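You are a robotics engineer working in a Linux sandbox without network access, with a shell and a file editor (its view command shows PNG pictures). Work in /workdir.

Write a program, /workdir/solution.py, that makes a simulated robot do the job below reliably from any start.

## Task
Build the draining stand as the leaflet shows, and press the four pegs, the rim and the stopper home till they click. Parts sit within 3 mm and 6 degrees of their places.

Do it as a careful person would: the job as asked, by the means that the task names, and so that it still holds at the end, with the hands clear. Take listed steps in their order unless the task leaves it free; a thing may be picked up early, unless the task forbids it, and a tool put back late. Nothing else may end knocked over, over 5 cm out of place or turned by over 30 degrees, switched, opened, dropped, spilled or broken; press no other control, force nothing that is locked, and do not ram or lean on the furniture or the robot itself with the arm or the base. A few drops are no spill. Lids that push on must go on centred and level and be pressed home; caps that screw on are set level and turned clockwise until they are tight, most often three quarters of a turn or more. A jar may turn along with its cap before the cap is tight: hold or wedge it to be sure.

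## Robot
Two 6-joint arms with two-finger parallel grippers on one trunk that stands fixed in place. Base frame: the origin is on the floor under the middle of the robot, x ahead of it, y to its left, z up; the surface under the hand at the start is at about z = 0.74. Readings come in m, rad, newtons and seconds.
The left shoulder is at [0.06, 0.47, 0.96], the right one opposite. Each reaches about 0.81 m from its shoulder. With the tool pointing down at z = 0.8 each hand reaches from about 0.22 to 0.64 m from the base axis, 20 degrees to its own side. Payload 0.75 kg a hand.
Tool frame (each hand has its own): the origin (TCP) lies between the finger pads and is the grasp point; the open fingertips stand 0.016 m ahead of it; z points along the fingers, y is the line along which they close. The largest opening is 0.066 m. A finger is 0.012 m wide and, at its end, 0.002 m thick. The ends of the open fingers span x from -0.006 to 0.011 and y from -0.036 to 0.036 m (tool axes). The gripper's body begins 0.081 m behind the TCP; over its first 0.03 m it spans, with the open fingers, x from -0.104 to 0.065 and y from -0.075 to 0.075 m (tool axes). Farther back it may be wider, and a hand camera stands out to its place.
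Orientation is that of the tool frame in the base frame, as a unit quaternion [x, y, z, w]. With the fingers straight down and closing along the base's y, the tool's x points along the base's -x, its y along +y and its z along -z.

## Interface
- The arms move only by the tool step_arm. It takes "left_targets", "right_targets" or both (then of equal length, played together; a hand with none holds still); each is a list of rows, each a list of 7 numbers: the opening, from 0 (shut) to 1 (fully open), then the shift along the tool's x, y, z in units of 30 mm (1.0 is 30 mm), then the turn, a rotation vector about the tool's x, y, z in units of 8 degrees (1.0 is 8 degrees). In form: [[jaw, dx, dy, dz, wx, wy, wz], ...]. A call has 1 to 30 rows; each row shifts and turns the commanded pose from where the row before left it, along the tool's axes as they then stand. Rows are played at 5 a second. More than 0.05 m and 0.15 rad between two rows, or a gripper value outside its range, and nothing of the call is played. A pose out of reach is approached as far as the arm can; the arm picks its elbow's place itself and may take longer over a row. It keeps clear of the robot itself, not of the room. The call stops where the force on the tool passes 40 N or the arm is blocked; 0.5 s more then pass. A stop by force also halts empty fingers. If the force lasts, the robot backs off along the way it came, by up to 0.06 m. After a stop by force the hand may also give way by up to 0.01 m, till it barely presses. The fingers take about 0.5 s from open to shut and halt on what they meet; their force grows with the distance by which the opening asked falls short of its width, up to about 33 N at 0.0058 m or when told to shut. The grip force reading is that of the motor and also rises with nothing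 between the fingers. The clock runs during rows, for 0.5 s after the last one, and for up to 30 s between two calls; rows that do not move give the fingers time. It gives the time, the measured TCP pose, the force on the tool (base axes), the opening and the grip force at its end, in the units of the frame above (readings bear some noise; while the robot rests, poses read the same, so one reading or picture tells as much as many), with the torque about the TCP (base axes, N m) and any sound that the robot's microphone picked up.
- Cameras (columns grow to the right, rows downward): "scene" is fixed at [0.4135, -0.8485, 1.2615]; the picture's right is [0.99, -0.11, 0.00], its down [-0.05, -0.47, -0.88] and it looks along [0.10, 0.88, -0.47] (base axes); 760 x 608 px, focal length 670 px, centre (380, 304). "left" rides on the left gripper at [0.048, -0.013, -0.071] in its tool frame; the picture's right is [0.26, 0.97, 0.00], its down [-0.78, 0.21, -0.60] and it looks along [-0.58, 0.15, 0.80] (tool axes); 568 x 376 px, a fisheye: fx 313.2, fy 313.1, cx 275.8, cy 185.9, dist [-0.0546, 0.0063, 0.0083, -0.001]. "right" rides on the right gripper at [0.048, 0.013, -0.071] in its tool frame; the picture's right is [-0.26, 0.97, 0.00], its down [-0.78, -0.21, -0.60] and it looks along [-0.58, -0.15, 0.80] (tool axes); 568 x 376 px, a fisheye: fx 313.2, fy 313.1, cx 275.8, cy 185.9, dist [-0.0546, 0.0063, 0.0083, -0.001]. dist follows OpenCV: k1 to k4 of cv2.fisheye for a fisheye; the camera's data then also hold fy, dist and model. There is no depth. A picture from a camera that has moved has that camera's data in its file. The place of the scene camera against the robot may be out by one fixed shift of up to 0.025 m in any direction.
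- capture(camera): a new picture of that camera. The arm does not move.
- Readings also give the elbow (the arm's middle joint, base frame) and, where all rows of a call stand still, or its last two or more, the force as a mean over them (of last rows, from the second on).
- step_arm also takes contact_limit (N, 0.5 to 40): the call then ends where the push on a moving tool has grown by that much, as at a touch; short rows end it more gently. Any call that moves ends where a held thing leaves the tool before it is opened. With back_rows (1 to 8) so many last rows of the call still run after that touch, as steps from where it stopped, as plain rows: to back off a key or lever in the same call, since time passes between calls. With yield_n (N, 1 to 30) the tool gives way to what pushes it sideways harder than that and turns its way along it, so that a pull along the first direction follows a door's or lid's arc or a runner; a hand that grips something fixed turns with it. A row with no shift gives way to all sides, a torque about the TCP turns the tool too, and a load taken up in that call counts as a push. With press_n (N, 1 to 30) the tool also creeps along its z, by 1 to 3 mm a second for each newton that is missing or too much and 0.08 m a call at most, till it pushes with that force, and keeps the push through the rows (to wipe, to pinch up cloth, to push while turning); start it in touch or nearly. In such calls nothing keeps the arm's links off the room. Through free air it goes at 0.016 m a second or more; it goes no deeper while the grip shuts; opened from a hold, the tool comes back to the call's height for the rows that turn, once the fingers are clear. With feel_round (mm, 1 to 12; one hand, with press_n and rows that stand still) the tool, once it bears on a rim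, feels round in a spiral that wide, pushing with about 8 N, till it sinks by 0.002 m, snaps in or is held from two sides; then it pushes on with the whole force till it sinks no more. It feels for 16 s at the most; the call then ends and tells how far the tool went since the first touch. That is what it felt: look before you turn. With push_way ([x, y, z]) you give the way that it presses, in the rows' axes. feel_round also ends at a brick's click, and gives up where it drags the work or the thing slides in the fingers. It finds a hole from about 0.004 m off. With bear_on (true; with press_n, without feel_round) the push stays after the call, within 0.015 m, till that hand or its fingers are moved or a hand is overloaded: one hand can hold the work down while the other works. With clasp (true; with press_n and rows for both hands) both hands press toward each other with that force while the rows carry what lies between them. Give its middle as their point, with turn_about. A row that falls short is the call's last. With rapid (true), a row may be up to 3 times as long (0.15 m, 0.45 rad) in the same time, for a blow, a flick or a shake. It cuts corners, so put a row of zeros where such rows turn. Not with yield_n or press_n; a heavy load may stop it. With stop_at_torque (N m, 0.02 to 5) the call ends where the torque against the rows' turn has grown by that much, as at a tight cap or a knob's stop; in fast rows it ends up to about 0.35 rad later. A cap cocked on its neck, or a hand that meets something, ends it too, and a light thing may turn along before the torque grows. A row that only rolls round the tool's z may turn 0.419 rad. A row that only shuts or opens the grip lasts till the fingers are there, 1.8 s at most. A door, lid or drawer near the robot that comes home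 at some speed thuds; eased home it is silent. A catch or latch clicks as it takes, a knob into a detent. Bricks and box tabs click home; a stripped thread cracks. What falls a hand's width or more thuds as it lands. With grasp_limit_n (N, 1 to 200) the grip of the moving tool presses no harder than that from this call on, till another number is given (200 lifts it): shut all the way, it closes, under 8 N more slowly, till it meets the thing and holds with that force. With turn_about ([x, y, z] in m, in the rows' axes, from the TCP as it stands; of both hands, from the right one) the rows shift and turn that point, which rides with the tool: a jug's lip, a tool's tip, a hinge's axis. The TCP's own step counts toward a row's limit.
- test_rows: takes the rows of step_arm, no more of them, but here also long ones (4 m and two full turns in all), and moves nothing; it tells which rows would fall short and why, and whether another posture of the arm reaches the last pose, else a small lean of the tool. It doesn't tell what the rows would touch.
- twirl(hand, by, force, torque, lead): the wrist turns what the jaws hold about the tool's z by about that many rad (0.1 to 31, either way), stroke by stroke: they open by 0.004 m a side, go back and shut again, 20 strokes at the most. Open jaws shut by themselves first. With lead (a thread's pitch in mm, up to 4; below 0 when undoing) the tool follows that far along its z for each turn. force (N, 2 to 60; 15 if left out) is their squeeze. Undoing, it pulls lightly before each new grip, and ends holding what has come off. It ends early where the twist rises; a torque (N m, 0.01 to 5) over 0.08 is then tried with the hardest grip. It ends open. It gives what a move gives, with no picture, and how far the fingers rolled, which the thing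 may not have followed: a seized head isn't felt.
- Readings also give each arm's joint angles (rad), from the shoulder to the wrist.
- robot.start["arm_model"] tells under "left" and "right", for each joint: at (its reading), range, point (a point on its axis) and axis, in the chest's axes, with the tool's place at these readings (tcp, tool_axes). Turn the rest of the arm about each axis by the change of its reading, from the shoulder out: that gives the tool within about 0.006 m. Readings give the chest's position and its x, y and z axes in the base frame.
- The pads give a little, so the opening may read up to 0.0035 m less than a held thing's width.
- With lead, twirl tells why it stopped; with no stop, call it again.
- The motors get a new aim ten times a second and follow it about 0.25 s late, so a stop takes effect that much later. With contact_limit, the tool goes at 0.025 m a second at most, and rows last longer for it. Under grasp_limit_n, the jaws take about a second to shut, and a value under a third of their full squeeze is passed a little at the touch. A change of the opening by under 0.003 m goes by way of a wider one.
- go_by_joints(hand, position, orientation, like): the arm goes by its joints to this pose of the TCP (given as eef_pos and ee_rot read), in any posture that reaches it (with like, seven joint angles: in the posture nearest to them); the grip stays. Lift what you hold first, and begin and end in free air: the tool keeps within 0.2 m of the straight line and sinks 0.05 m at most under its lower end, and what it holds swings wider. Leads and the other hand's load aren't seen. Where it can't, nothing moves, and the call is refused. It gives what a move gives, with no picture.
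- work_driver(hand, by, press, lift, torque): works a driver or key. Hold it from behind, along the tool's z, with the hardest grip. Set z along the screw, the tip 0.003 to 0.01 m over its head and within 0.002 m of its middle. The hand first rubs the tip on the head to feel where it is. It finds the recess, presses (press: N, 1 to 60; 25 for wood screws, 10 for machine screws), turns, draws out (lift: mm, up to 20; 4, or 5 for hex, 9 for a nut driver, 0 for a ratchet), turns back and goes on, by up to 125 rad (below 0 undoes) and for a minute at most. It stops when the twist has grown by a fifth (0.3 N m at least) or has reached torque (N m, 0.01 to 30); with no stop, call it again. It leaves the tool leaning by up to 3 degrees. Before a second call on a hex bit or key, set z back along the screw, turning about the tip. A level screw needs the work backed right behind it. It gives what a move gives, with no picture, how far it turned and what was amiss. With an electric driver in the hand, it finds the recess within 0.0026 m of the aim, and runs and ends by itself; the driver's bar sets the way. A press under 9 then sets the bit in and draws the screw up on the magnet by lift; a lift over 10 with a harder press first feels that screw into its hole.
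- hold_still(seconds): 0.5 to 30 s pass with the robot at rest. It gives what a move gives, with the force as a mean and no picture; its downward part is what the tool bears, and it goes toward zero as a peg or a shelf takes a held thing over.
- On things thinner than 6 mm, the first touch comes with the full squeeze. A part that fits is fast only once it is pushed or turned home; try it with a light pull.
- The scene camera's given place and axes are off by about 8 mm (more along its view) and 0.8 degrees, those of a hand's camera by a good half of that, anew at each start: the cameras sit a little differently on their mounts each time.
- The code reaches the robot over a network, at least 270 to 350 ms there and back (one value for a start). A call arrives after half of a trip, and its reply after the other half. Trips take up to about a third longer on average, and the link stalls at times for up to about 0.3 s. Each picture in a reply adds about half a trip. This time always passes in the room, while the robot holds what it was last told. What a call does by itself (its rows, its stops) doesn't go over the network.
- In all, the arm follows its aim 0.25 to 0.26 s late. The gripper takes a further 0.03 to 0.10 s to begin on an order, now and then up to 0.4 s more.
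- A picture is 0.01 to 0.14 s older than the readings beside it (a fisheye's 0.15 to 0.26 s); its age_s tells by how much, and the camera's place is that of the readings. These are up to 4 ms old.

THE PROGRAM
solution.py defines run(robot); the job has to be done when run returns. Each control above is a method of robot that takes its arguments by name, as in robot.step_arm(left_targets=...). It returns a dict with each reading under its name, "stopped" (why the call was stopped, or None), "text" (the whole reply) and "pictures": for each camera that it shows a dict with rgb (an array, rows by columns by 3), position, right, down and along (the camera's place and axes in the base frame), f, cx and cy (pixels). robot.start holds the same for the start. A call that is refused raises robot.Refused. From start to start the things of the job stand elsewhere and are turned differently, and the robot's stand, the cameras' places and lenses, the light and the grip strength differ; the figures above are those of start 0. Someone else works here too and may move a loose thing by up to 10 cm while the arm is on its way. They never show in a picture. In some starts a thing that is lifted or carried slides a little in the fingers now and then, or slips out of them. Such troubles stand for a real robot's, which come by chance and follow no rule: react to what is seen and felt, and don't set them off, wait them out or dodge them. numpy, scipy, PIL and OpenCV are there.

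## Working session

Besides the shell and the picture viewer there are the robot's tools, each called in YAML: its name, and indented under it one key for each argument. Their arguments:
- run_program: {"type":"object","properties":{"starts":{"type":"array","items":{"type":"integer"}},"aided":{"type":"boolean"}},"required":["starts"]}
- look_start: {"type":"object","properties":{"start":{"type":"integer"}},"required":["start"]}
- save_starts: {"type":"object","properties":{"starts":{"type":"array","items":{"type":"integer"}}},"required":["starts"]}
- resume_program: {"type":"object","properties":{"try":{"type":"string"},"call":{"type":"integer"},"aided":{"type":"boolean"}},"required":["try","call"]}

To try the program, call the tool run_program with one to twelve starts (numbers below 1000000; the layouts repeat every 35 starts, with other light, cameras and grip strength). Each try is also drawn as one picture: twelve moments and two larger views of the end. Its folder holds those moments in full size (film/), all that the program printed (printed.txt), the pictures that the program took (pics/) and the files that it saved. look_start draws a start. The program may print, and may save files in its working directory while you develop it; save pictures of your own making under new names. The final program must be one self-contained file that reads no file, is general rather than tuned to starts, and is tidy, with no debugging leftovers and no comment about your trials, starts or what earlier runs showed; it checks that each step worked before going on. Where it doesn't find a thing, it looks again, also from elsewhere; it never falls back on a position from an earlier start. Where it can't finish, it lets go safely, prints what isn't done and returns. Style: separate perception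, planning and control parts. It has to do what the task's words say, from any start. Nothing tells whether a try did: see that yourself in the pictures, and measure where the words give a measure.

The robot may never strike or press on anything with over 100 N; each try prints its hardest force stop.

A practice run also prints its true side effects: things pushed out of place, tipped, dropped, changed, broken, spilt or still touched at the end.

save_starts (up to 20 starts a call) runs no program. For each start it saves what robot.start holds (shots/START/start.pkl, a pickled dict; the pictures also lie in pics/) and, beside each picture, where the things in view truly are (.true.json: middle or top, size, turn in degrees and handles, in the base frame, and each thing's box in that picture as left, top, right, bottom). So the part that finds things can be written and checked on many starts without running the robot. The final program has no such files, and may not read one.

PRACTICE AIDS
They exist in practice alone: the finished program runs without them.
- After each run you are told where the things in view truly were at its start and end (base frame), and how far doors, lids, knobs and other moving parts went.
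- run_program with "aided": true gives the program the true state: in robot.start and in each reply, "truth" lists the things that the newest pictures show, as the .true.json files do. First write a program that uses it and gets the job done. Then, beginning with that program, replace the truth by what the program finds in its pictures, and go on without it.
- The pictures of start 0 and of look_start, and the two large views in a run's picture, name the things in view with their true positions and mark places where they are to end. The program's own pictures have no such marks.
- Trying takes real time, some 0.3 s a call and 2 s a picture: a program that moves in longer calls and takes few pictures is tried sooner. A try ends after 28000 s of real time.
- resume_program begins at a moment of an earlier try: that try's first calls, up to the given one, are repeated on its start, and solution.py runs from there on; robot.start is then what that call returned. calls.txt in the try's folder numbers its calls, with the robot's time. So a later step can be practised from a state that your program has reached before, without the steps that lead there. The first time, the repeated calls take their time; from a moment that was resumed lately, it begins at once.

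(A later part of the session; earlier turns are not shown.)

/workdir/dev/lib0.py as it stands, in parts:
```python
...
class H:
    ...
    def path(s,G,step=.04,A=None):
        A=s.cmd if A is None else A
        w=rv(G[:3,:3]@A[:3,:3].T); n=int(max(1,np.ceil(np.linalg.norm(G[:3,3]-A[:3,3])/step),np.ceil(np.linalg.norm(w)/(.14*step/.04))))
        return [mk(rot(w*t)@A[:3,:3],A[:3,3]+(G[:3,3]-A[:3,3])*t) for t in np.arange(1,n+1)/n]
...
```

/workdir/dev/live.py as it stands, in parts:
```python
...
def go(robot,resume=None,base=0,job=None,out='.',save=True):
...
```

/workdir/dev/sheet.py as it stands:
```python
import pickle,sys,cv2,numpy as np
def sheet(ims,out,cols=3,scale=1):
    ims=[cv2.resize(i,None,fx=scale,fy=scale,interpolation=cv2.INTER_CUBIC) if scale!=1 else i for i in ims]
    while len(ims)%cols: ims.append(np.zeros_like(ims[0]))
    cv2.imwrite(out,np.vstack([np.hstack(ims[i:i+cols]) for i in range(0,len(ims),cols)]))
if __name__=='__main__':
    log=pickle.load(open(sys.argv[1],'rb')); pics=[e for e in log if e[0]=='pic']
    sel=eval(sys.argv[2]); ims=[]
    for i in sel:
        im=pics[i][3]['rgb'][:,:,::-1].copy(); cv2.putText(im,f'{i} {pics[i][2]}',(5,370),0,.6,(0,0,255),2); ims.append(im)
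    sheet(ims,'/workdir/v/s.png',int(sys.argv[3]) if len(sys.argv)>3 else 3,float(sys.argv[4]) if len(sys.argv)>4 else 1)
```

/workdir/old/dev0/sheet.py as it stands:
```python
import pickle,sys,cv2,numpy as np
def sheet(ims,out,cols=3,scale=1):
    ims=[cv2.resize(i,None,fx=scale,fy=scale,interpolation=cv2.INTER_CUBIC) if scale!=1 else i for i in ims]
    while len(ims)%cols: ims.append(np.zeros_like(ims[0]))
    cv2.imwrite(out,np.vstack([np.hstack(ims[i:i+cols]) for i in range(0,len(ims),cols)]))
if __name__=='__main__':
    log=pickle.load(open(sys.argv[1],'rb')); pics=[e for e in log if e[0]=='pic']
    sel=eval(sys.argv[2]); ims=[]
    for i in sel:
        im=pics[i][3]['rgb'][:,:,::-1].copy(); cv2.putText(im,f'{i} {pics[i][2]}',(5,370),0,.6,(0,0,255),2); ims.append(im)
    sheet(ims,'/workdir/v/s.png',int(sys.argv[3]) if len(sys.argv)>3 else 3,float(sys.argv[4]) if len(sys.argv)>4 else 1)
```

```bash
cd /workdir; for s in 153 156 157 168; do echo "=== $s"; grep -n -B8 -A10 SETBACK runs/023_start$s/say.txt | cut -c1-200; done | head -220
```

```text
=== 153
155-256    aligned: miss 0.58 h 17.4 tilt 0.2  F [-1.1 -0.1 -4. ] gap 56.0
156-257    pecked: miss 0.57 h 6.0 tilt 0.1  F [6.5 6.3 1.2] gap 56.0
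157-258    press 3: miss 0.62 h -0.9 tilt 0.2  F [ 0.3 -0.4 10.6] gap 56.0
158-262    left True False rel [104.16  44.91   6.19]: miss 0.28 h -0.6 tilt 0.4 l0.95 r0.83 
159-262 == checkpoint rim real 815 cpu 76
160-262  grip rim right cost 0.1 (0, 0, 12) lean 10 gap 66
161-264    watch 0.00 -> 0.51
162-267    watch 0.00 -> 0.89
163:269 SETBACK the rim is not where it was
164-281    found rim 0.84 [ 384.59 -180.29  759.53] T0
165-281  grip rim right cost 0.1 (0, 0, 12) lean 10 gap 66
166-287    settle [0.99 0.68 1.23]
167-288    settle [-0.16  0.33  0.11]
168-289    gripped 56.5 of 57.6
169-291    held 0.83 gap 56.5
170-292    watch 0.00 -> 0.68
171-295    over ['base', 'rim']: miss 1.67 h 25.6 tilt 0.3 l0.75 r0.78 F [-9.1 -8.8 -1.7] gap 56.5
172-296    settle [-1.11 -0.63  0.15]
173-297    settle [-0.2   0.17  0.34]
=== 156
162-252    pecked: miss 0.05 h 7.9 tilt 0.1  F [-9.7 -6.2 -2.8] gap 55.9
163-253    press 3: miss 0.28 h -0.6 tilt 0.1  F [-8.5 -5.2  7.2] gap 55.9
164-257    left True False rel [104.54  44.1    6.17]: miss 0.95 h -0.6 tilt 0.3 l0.98 r0.74 
165-257 == checkpoint rim real 816 cpu 76
166-257  grip rim right cost 0.2 (0, 0, 12) lean 20 gap 66
167-261    settle [ 1.98 -0.23  6.14]
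168-262    settle [2.42 0.03 6.04]
169-263    settle [ 1.83 -0.17  5.75]
170:263 SETBACK the fingers do not get down beside the rim
171-264  grip rim right cost 0.2 (0, 0, 12) lean 19 gap 66
172-266    watch 0.00 -> 0.53
173-268    watch 0.00 -> 1.00
174:270 SETBACK the rim is not where it was
175-285    found rim 0.86 [ 418.56 -339.47  759.18] T0
176-285  grip rim right cost 0.2 (0, 0, 12) lean 20 gap 66
177-289    settle [-0.26  0.22 -0.7 ]
178-290    gripped 56.6 of 57.6
179-292    held 0.72 gap 56.6
180-293    watch 0.00 -> 0.77
181-293    watch 0.00 -> 0.86
182-293    watch 0.00 -> 0.80
183-295    over ['base', 'rim']: miss 0.96 h 23.4 tilt 0.2 r0.67 F [-4.2 -3.7 -2. ] gap 56.6
184-296    settle [-1.66  0.26 -0.53]
=== 157
82-150    watch 0.58 -> 0.70
83-152    over ['base', 'hoop']: miss 2.39 h 32.9 tilt 0.8 l0.78 r0.99 F [ 4.8 -6.8  1.3] gap 6.7
84-153    settle [ 0.37  0.66 -0.93  0.37  0.56 -1.01]
85-154    settle [ 0.23  0.08 -0.4   0.23  0.11 -0.33]
86-154    aligned: miss 0.25 h 20.2 tilt 0.2  F [ 10.7 -16.3   0.7] gap 6.7
87-155    pecked: miss 0.28 h 11.5 tilt 0.2  F [-2.4  3.7 -1.1] gap 6.7
88-156    press 3: miss 0.56 h -0.0 tilt 0.2  F [-1.   2.4 11.7] gap 6.7
89-160    left True False rel [-17.43  34.96   7.61]: miss 3.17 h 1.0 tilt 2.5 l0.87 r0.97 
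90:160 SETBACK the hoop is not home
91-160  grip hoop left cost 0.4 (0, 0, 86) lean 19 gap 25
92-162    MOVED hoop [-0.49  2.43 -1.36  1.79  0.19 -0.33] 49 0.64 -> 65 0.85
93-164    settle [ 0.16 -0.18  0.24]
94-165    gripped 6.8 of 8
95-166    press 3: miss 1.73 h -1.9 tilt 0.5  F [ 11.  -13.9  13.1] gap 6.8
96-170    left True False rel [-17.57  35.95   7.55]: miss 2.81 h 0.8 tilt 2.2 l0.85 r0.97 
97:170 SETBACK the hoop is not home
98-170  grip hoop left cost 0.4 (0, 0, 86) lean 19 gap 25
99-172    MOVED hoop [-0.28  2.59 -1.06  1.85  0.38 -0.4 ] 55 0.73 -> 62 0.82
100-174    settle [ 0.36 -0.34  1.59]
101-175    gripped 6.9 of 8
102-176    press 3: miss 1.31 h -1.6 tilt 0.2  F [ 11.8 -14.6  13.4] gap 6.9
103-180    left True False rel [-20.66  38.29   7.6 ]: miss 1.33 h 0.6 tilt 0.8 l0.89 r0.97 
104-180 == checkpoint hoop real 630 cpu 59
105-180  grip hoop left cost 0.2 (0, 0, 86) lean 20 gap 25
106-185    settle [-0.11 -0.81 -0.12]
107-186    gripped 6.5 of 8
=== 168
251-391    settle [-2.28 -1.01  1.13]
252-392    settle [ 0.18 -0.47  0.55]
253-392    aligned: miss 0.51 h 19.5 tilt 0.2  F [ 0.2 -1.9  0.4] gap 12.5
254-393    pecked: miss 2.94 h 14.6 tilt 0.7  F [-7.2 -8.   1.1] gap 12.5
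255-395    settle [ 0.28  0.05 -1.47]
256-396    settle [-0.23  0.32 -0.18]
257-396    aligned: miss 0.40 h 18.8 tilt 0.0  F [ 8.4  9.2 -1.1] gap 12.5
258-397    pecked: miss 5.01 h 14.8 tilt 1.0  F [7.2 7.9 6.8] gap 12.5
259:398 SETBACK the peg does not enter its seat
260-399    watch 0.56 -> 0.65
261-401    over ['base', 'peg']: miss 9.27 h 31.1 tilt 5.6 l0.96 r0.94 F [ 0.5  2.  -2.9] gap 12.5
262-402    watch 0.00 -> 0.61
263-405    over ['base', 'peg']: miss 1.00 h 32.2 tilt 0.4 l0.90 r0.96 F [ 5.5  6.  -0.7] gap 12.5
264-406    settle [ 0.67 -0.58 -1.04]
265-407    settle [ 0.55 -0.06 -0.93]
266-407    aligned: miss 0.55 h 18.1 tilt 0.0  F [ 3.4  4.2 -1.2] gap 12.5
267-408    pecked: miss 4.07 h 15.3 tilt 0.6  F [-1.  -1.2  2.9] gap 12.5
268-410    settle [-0.18  1.36  0.03]
269-411    settle [ 0.58 -0.52  0.53]
```

View /workdir/runs/023_start156/film.png

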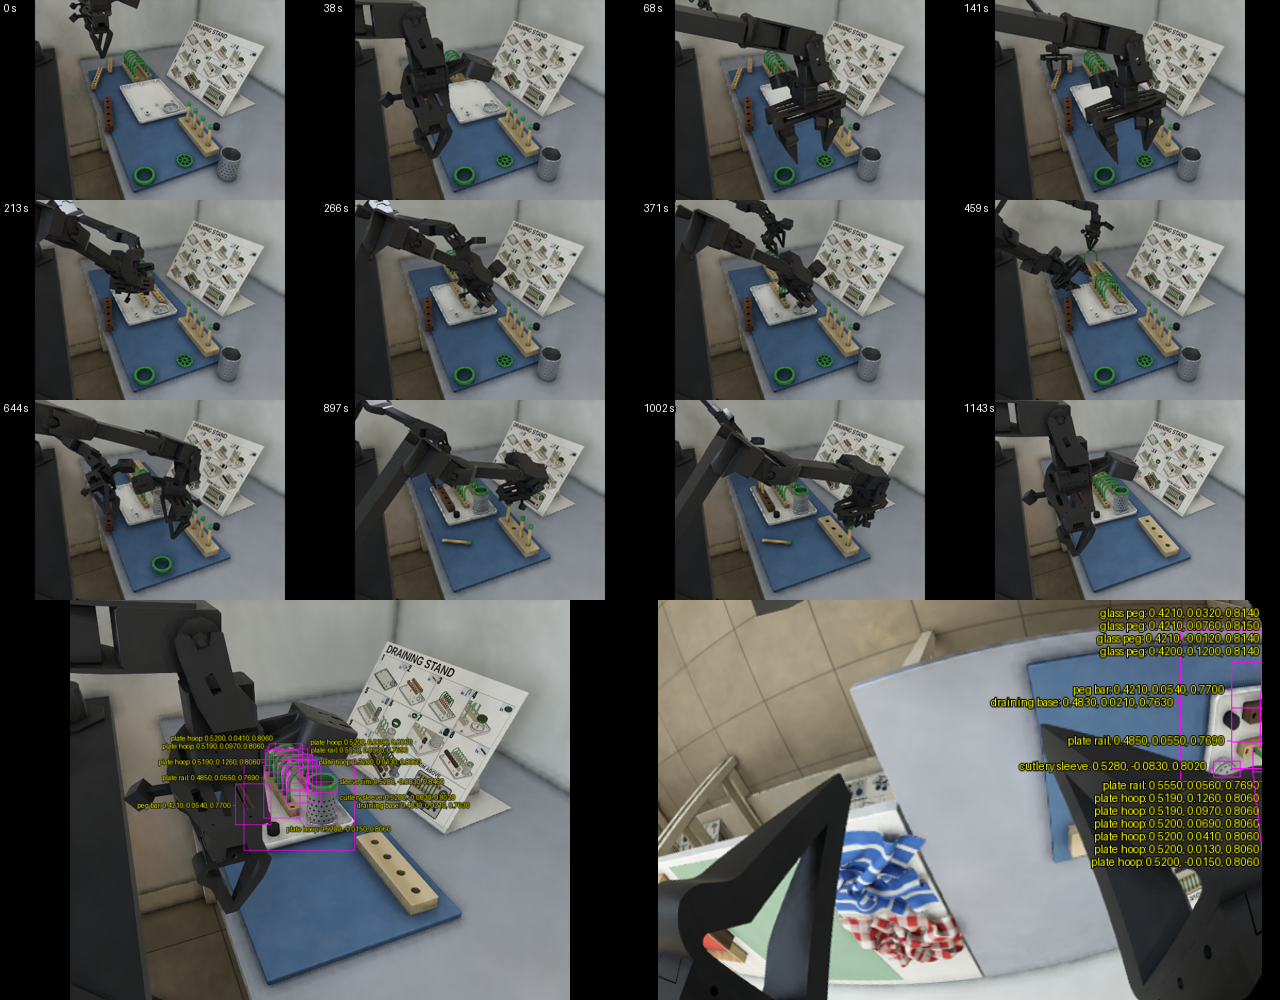

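```bash
cd /workdir; sed -n 184,300p runs/023_start156/say.txt | cut -c1-180
```

```text
296    settle [-1.66  0.26 -0.53]
297    settle [ 0.31  1.09 -0.66]
298    settle [-0.22  0.57 -2.19]
298    aligned: miss 0.62 h 8.3 tilt 0.1  F [ 4.1  4.1 -3.8] gap 56.6
299    pecked: miss 0.83 h 2.2 tilt 0.2  F [-7.7 -5.  -1.2] gap 56.6
300    heard snap
300    press 3: miss 0.63 h 1.1 tilt 0.2  F [ 8.1  5.3 14.6] gap 56.6
304    left True True rel [104.26  44.6   85.18]: miss 0.37 h 0.9 tilt 0.2 r0.79 
304 == checkpoint stopper real 953 cpu 88
304  aside peg to [ 342.88 -185.94  758.9 ] yaw 60
304  grip peg right cost 1.5 (0, 0, 91) lean 60 gap 31
309    settle [ 0.34  0.24 -1.03]
310    gripped 12.6 of 13.8
312    held 0.80 gap 12.6
312    set down at [ 386.18 -210.94  758.9 ] drop 0 unrest 0
321  grip stopper right cost 0.7 (0, 0, 12) lean 30 gap 41
326    settle [-0.28  0.33 -0.68]
327    gripped 23.3 of 24
329    held 1.00 gap 23.3
332    watch 0.00 -> 0.57
335    over ['base', 'stopper']: miss 1.40 h 25.6 tilt 2.4 l0.92 r1.00 F [2.6 3.8 0.4] gap 23.2
336    settle [-0.42 -1.62  0.18]
337    settle [-1.07 -0.26 -0.19]
338    settle [-0.07  1.24  0.72]
338    aligned: miss 1.24 h 17.7 tilt 0.3  F [ 1.8  2.  -2.1] gap 23.2
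339    pecked: miss 1.37 h 10.6 tilt 0.3  F [-3.2 -2.6  5.4] gap 23.2
341    settle [ 0.39 -0.27  0.67]
341    aligned: miss 0.48 h 17.7 tilt 0.1  F [-1.9 -4.6  0. ] gap 23.2
342    pecked: miss 0.77 h 5.0 tilt 0.2  F [-2.5 -3.6  0.5] gap 23.2
343    heard snap
343    press 3: miss 0.68 h 0.3 tilt 0.3  F [-4.7 -5.7 12.6] gap 23.2
347    left True True rel [103.69 -54.68   7.43]: miss 0.11 h 0.6 tilt 0.1 l1.00 r1.00 
347 == checkpoint peg bar real 1093 cpu 104
347 base shift [-0.  0.  0.]
347  grip peg bar left cost 0.1 (0, 0, np.float64(11.0)) lean 0 gap 45
352    settle [ 0.07 -0.73  0.51]
353    gripped 27.3 of 28.0
355    held 0.93 gap 27.3
356    watch 0.00 -> 0.67
359    over ['base', 'peg bar']: miss 0.78 h 29.4 tilt 2.2 l0.86 r0.85 F [ 5.2 -6.  -2.5] gap 27.3
360    settle [-1.15 -1.19  1.42 -0.92 -1.18  1.24]
361    settle [-0.18  0.34 -1.94  0.05  0.34 -1.61]
362    settle [-0.74  1.09 -0.98 -0.5   1.1  -0.12]
362    aligned: miss 1.32 h 16.9 tilt 0.3  F [-4.1  6.  -4.2] gap 27.3
363    pecked: miss 0.60 h 6.8 tilt 0.1  F [-4.5  5.9  0.8] gap 27.3
364    press 3: miss 0.68 h -0.4 tilt 0.3  F [-7.3  5.9 12.2] gap 27.3
368    left True False rel [-34.43 -62.39   6.66]: miss 0.68 h -0.0 tilt 1.0 l0.95 r0.68 
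368 == checkpoint peg real 1166 cpu 111
368  grip peg right cost 0.9 (0, 0, 91) lean 40 gap 31
373    settle [-0.31 -0.07  0.23]
374    gripped 12.5 of 13.8
376    held 1.00 gap 12.5
378    watch 0.01 -> 1.00
381    over ['base', 'peg']: miss 0.90 h 30.7 tilt 0.9 l1.00 r0.83 F [6.6 8.6 1.8] gap 12.5
382    settle [-1.86  0.07  0.78]
383    settle [ 1.53 -0.56  0.66]
384    settle [1.15 0.51 1.35]
384    aligned: miss 1.26 h 20.4 tilt 0.2  F [ 2.8  1.9 -2. ] gap 12.5
385    pecked: miss 0.32 h 10.3 tilt 0.0  F [-0.5 -1.3  0.7] gap 12.5
386    press 3: miss 2.55 h 3.0 tilt 0.7  F [ 2.4  3.9 11.3] gap 12.5
387    heard snap
387    press 7: miss 2.16 h -3.3 tilt 0.4  F [10.1 14.3 19.6] gap 12.3
391    left True True rel [-100.26  -61.2    11.03]: miss 1.53 h 0.3 tilt 0.6 l0.90 r0.88 
391 == checkpoint peg real 1288 cpu 119
391  grip peg right cost 0.5 (0, 0, 91) lean 30 gap 31
395    settle [-0.39 -0.05 -0.14]
396    gripped 12.6 of 13.8
398    held 1.00 gap 12.6
399    watch 0.33 -> 0.87
402    over ['base', 'peg']: miss 1.13 h 32.5 tilt 1.0 l0.74 r0.95 F [ -7.8 -12.2  -1.8] gap 12.6
403    settle [ 0.24 -1.14  2.07]
404    settle [-1.54 -0.5  -0.63]
405    settle [-1.5  -1.05 -0.73]
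405    aligned: miss 1.83 h 18.3 tilt 0.2  F [ -7.1 -10.5  -2.5] gap 12.6
406    pecked: miss 0.91 h 11.1 tilt 0.3  F [-5.5 -7.1 -1.2] gap 12.6
407    heard snap
407    press 3: miss 1.66 h 1.1 tilt 0.5  F [ 3.7  5.5 12.2] gap 12.6
411    left True True rel [-56.05 -61.54  11.45]: miss 0.82 h 0.7 tilt 0.6 l0.98 r0.94 
411 == checkpoint peg real 1380 cpu 125
411  grip peg right cost 0.3 (0, 0, 91) lean 20 gap 31
415    settle [-0.52 -0.04 -0.43]
416    gripped 12.7 of 13.8
418    held 0.96 gap 12.7
419    watch 0.40 -> 0.89
422    over ['base', 'peg']: miss 0.63 h 28.9 tilt 0.6 l0.91 r0.94 F [ 9.  10.4  1.7] gap 12.7
423    settle [-0.7  -1.15 -2.96]
424    settle [-1.06 -1.41 -2.06]
425    settle [-0.22 -1.74 -0.26]
425    aligned: miss 1.75 h 18.7 tilt 0.3  F [-7.9 -9.8 -2.7] gap 12.7
426    pecked: miss 2.08 h 12.7 tilt 0.5  F [6.  7.  3.3] gap 12.7
428    settle [ 0.05 -0.65  0.42]
428    aligned: miss 0.65 h 19.4 tilt 0.2  F [ -7.2 -10.   -2.3] gap 12.7
429    pecked: miss 0.70 h 11.7 tilt 0.3  F [-1.7 -2.   0.9] gap 12.7
430    heard snap
430    press 3: miss 0.40 h 0.3 tilt 0.1  F [-2.4 -2.   9.4] gap 12.7
434    left True True rel [-12.43 -61.57  10.36]: miss 0.74 h -0.3 tilt 0.2 l0.85 r0.77 
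434 == checkpoint peg real 1499 cpu 130
434  grip peg right cost 1.9 (0, 0, 74) lean 40 gap 29
438    settle [ 0.35 -0.01  0.07]
440    gripped 12.0 of 12
442    held 1.00 gap 12.0
444    watch 0.00 -> 0.66
448    over ['base', 'peg']: miss 0.78 h 32.8 tilt 0.6 l0.80 r0.94 F [-3.5 -9.8  0.1] gap 12.0
449    settle [ 0.27  0.01 -1.55]
450    settle [ 0.3  -0.1  -0.52]
450    aligned: miss 0.32 h 18.5 tilt 0.1  F [ 1.7  3.6 -2.6] gap 12.0
451    pecked: miss 0.79 h 11.4 tilt 0.2  F [ 1.7  4.7 -0.1] gap 12.0
452    press 3: miss 0.87 h 3.6 tilt 0.1  F [-1.2 -0.4 12.9] gap 12.0
453    heard snap
453    press 7: miss 0.22 h -0.7 tilt 0.5  F [ 2.6  1.4 20.1] gap 12.0
457    left True True rel [ 32.43 -62.29  10.6 ]: miss 0.83 h -0.1 tilt 0.2 l0.96 r0.84 
457    watch 0.00 -> 0.56
458    watch 0.00 -> 0.49
462    inspect 16 seen, doubted []
465 == checkpoint  real 1732 cpu 143
```

```bash
cd /workdir; grep -l "aside\|set down" runs/023_*/say.txt; grep -c "heard" runs/023_*/say.txt; grep -h "heard" runs/023_*/say.txt | cut -d' ' -f5- | sort | uniq -c; cat dev/ovs.py
```

```text
runs/023_start141/say.txt
runs/023_start143/say.txt
runs/023_start145/say.txt
runs/023_start148/say.txt
runs/023_start151/say.txt
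runs/023_start153/say.txt
runs/023_start156/say.txt
runs/023_start157/say.txt
runs/023_start164/say.txt
runs/023_start168/say.txt
runs/023_start173/say.txt
runs/023_start141/say.txt:6
runs/023_start143/say.txt:6
runs/023_start145/say.txt:6
runs/023_start148/say.txt:6
runs/023_start151/say.txt:6
runs/023_start153/say.txt:6
runs/023_start156/say.txt:6
runs/023_start157/say.txt:6
runs/023_start161/say.txt:6
runs/023_start164/say.txt:6
runs/023_start168/say.txt:6
runs/023_start173/say.txt:6
     72 heard snap
import sys,glob,cv2
from sheet import sheet
d=glob.glob(f'/workdir/runs/{sys.argv[1]}*')[0]; ims=[]
for a in sys.argv[2].split(','):
    lo,hi=(a.split('-')+[a])[:2] if '-' in a else (a,a)
    for f in sorted(glob.glob(d+'/ov/*.jpg')):
        if int(lo)<=int(f.split('/')[-1][:4])<=int(hi): ims.append(cv2.imread(f))
sheet(ims,'/workdir/v/s.png',int(sys.argv[3]) if len(sys.argv)>3 else 2,float(sys.argv[4]) if len(sys.argv)>4 else 1); print(len(ims))
```

```bash
cd /workdir; cat > solution.py <<'E'
import sys; sys.path[:0]=['/workdir/dev','/workdir/src']
import live, jobs
def run(robot):
    live.go(robot, job=jobs.mixed)
E
```

```text
(no output)
```

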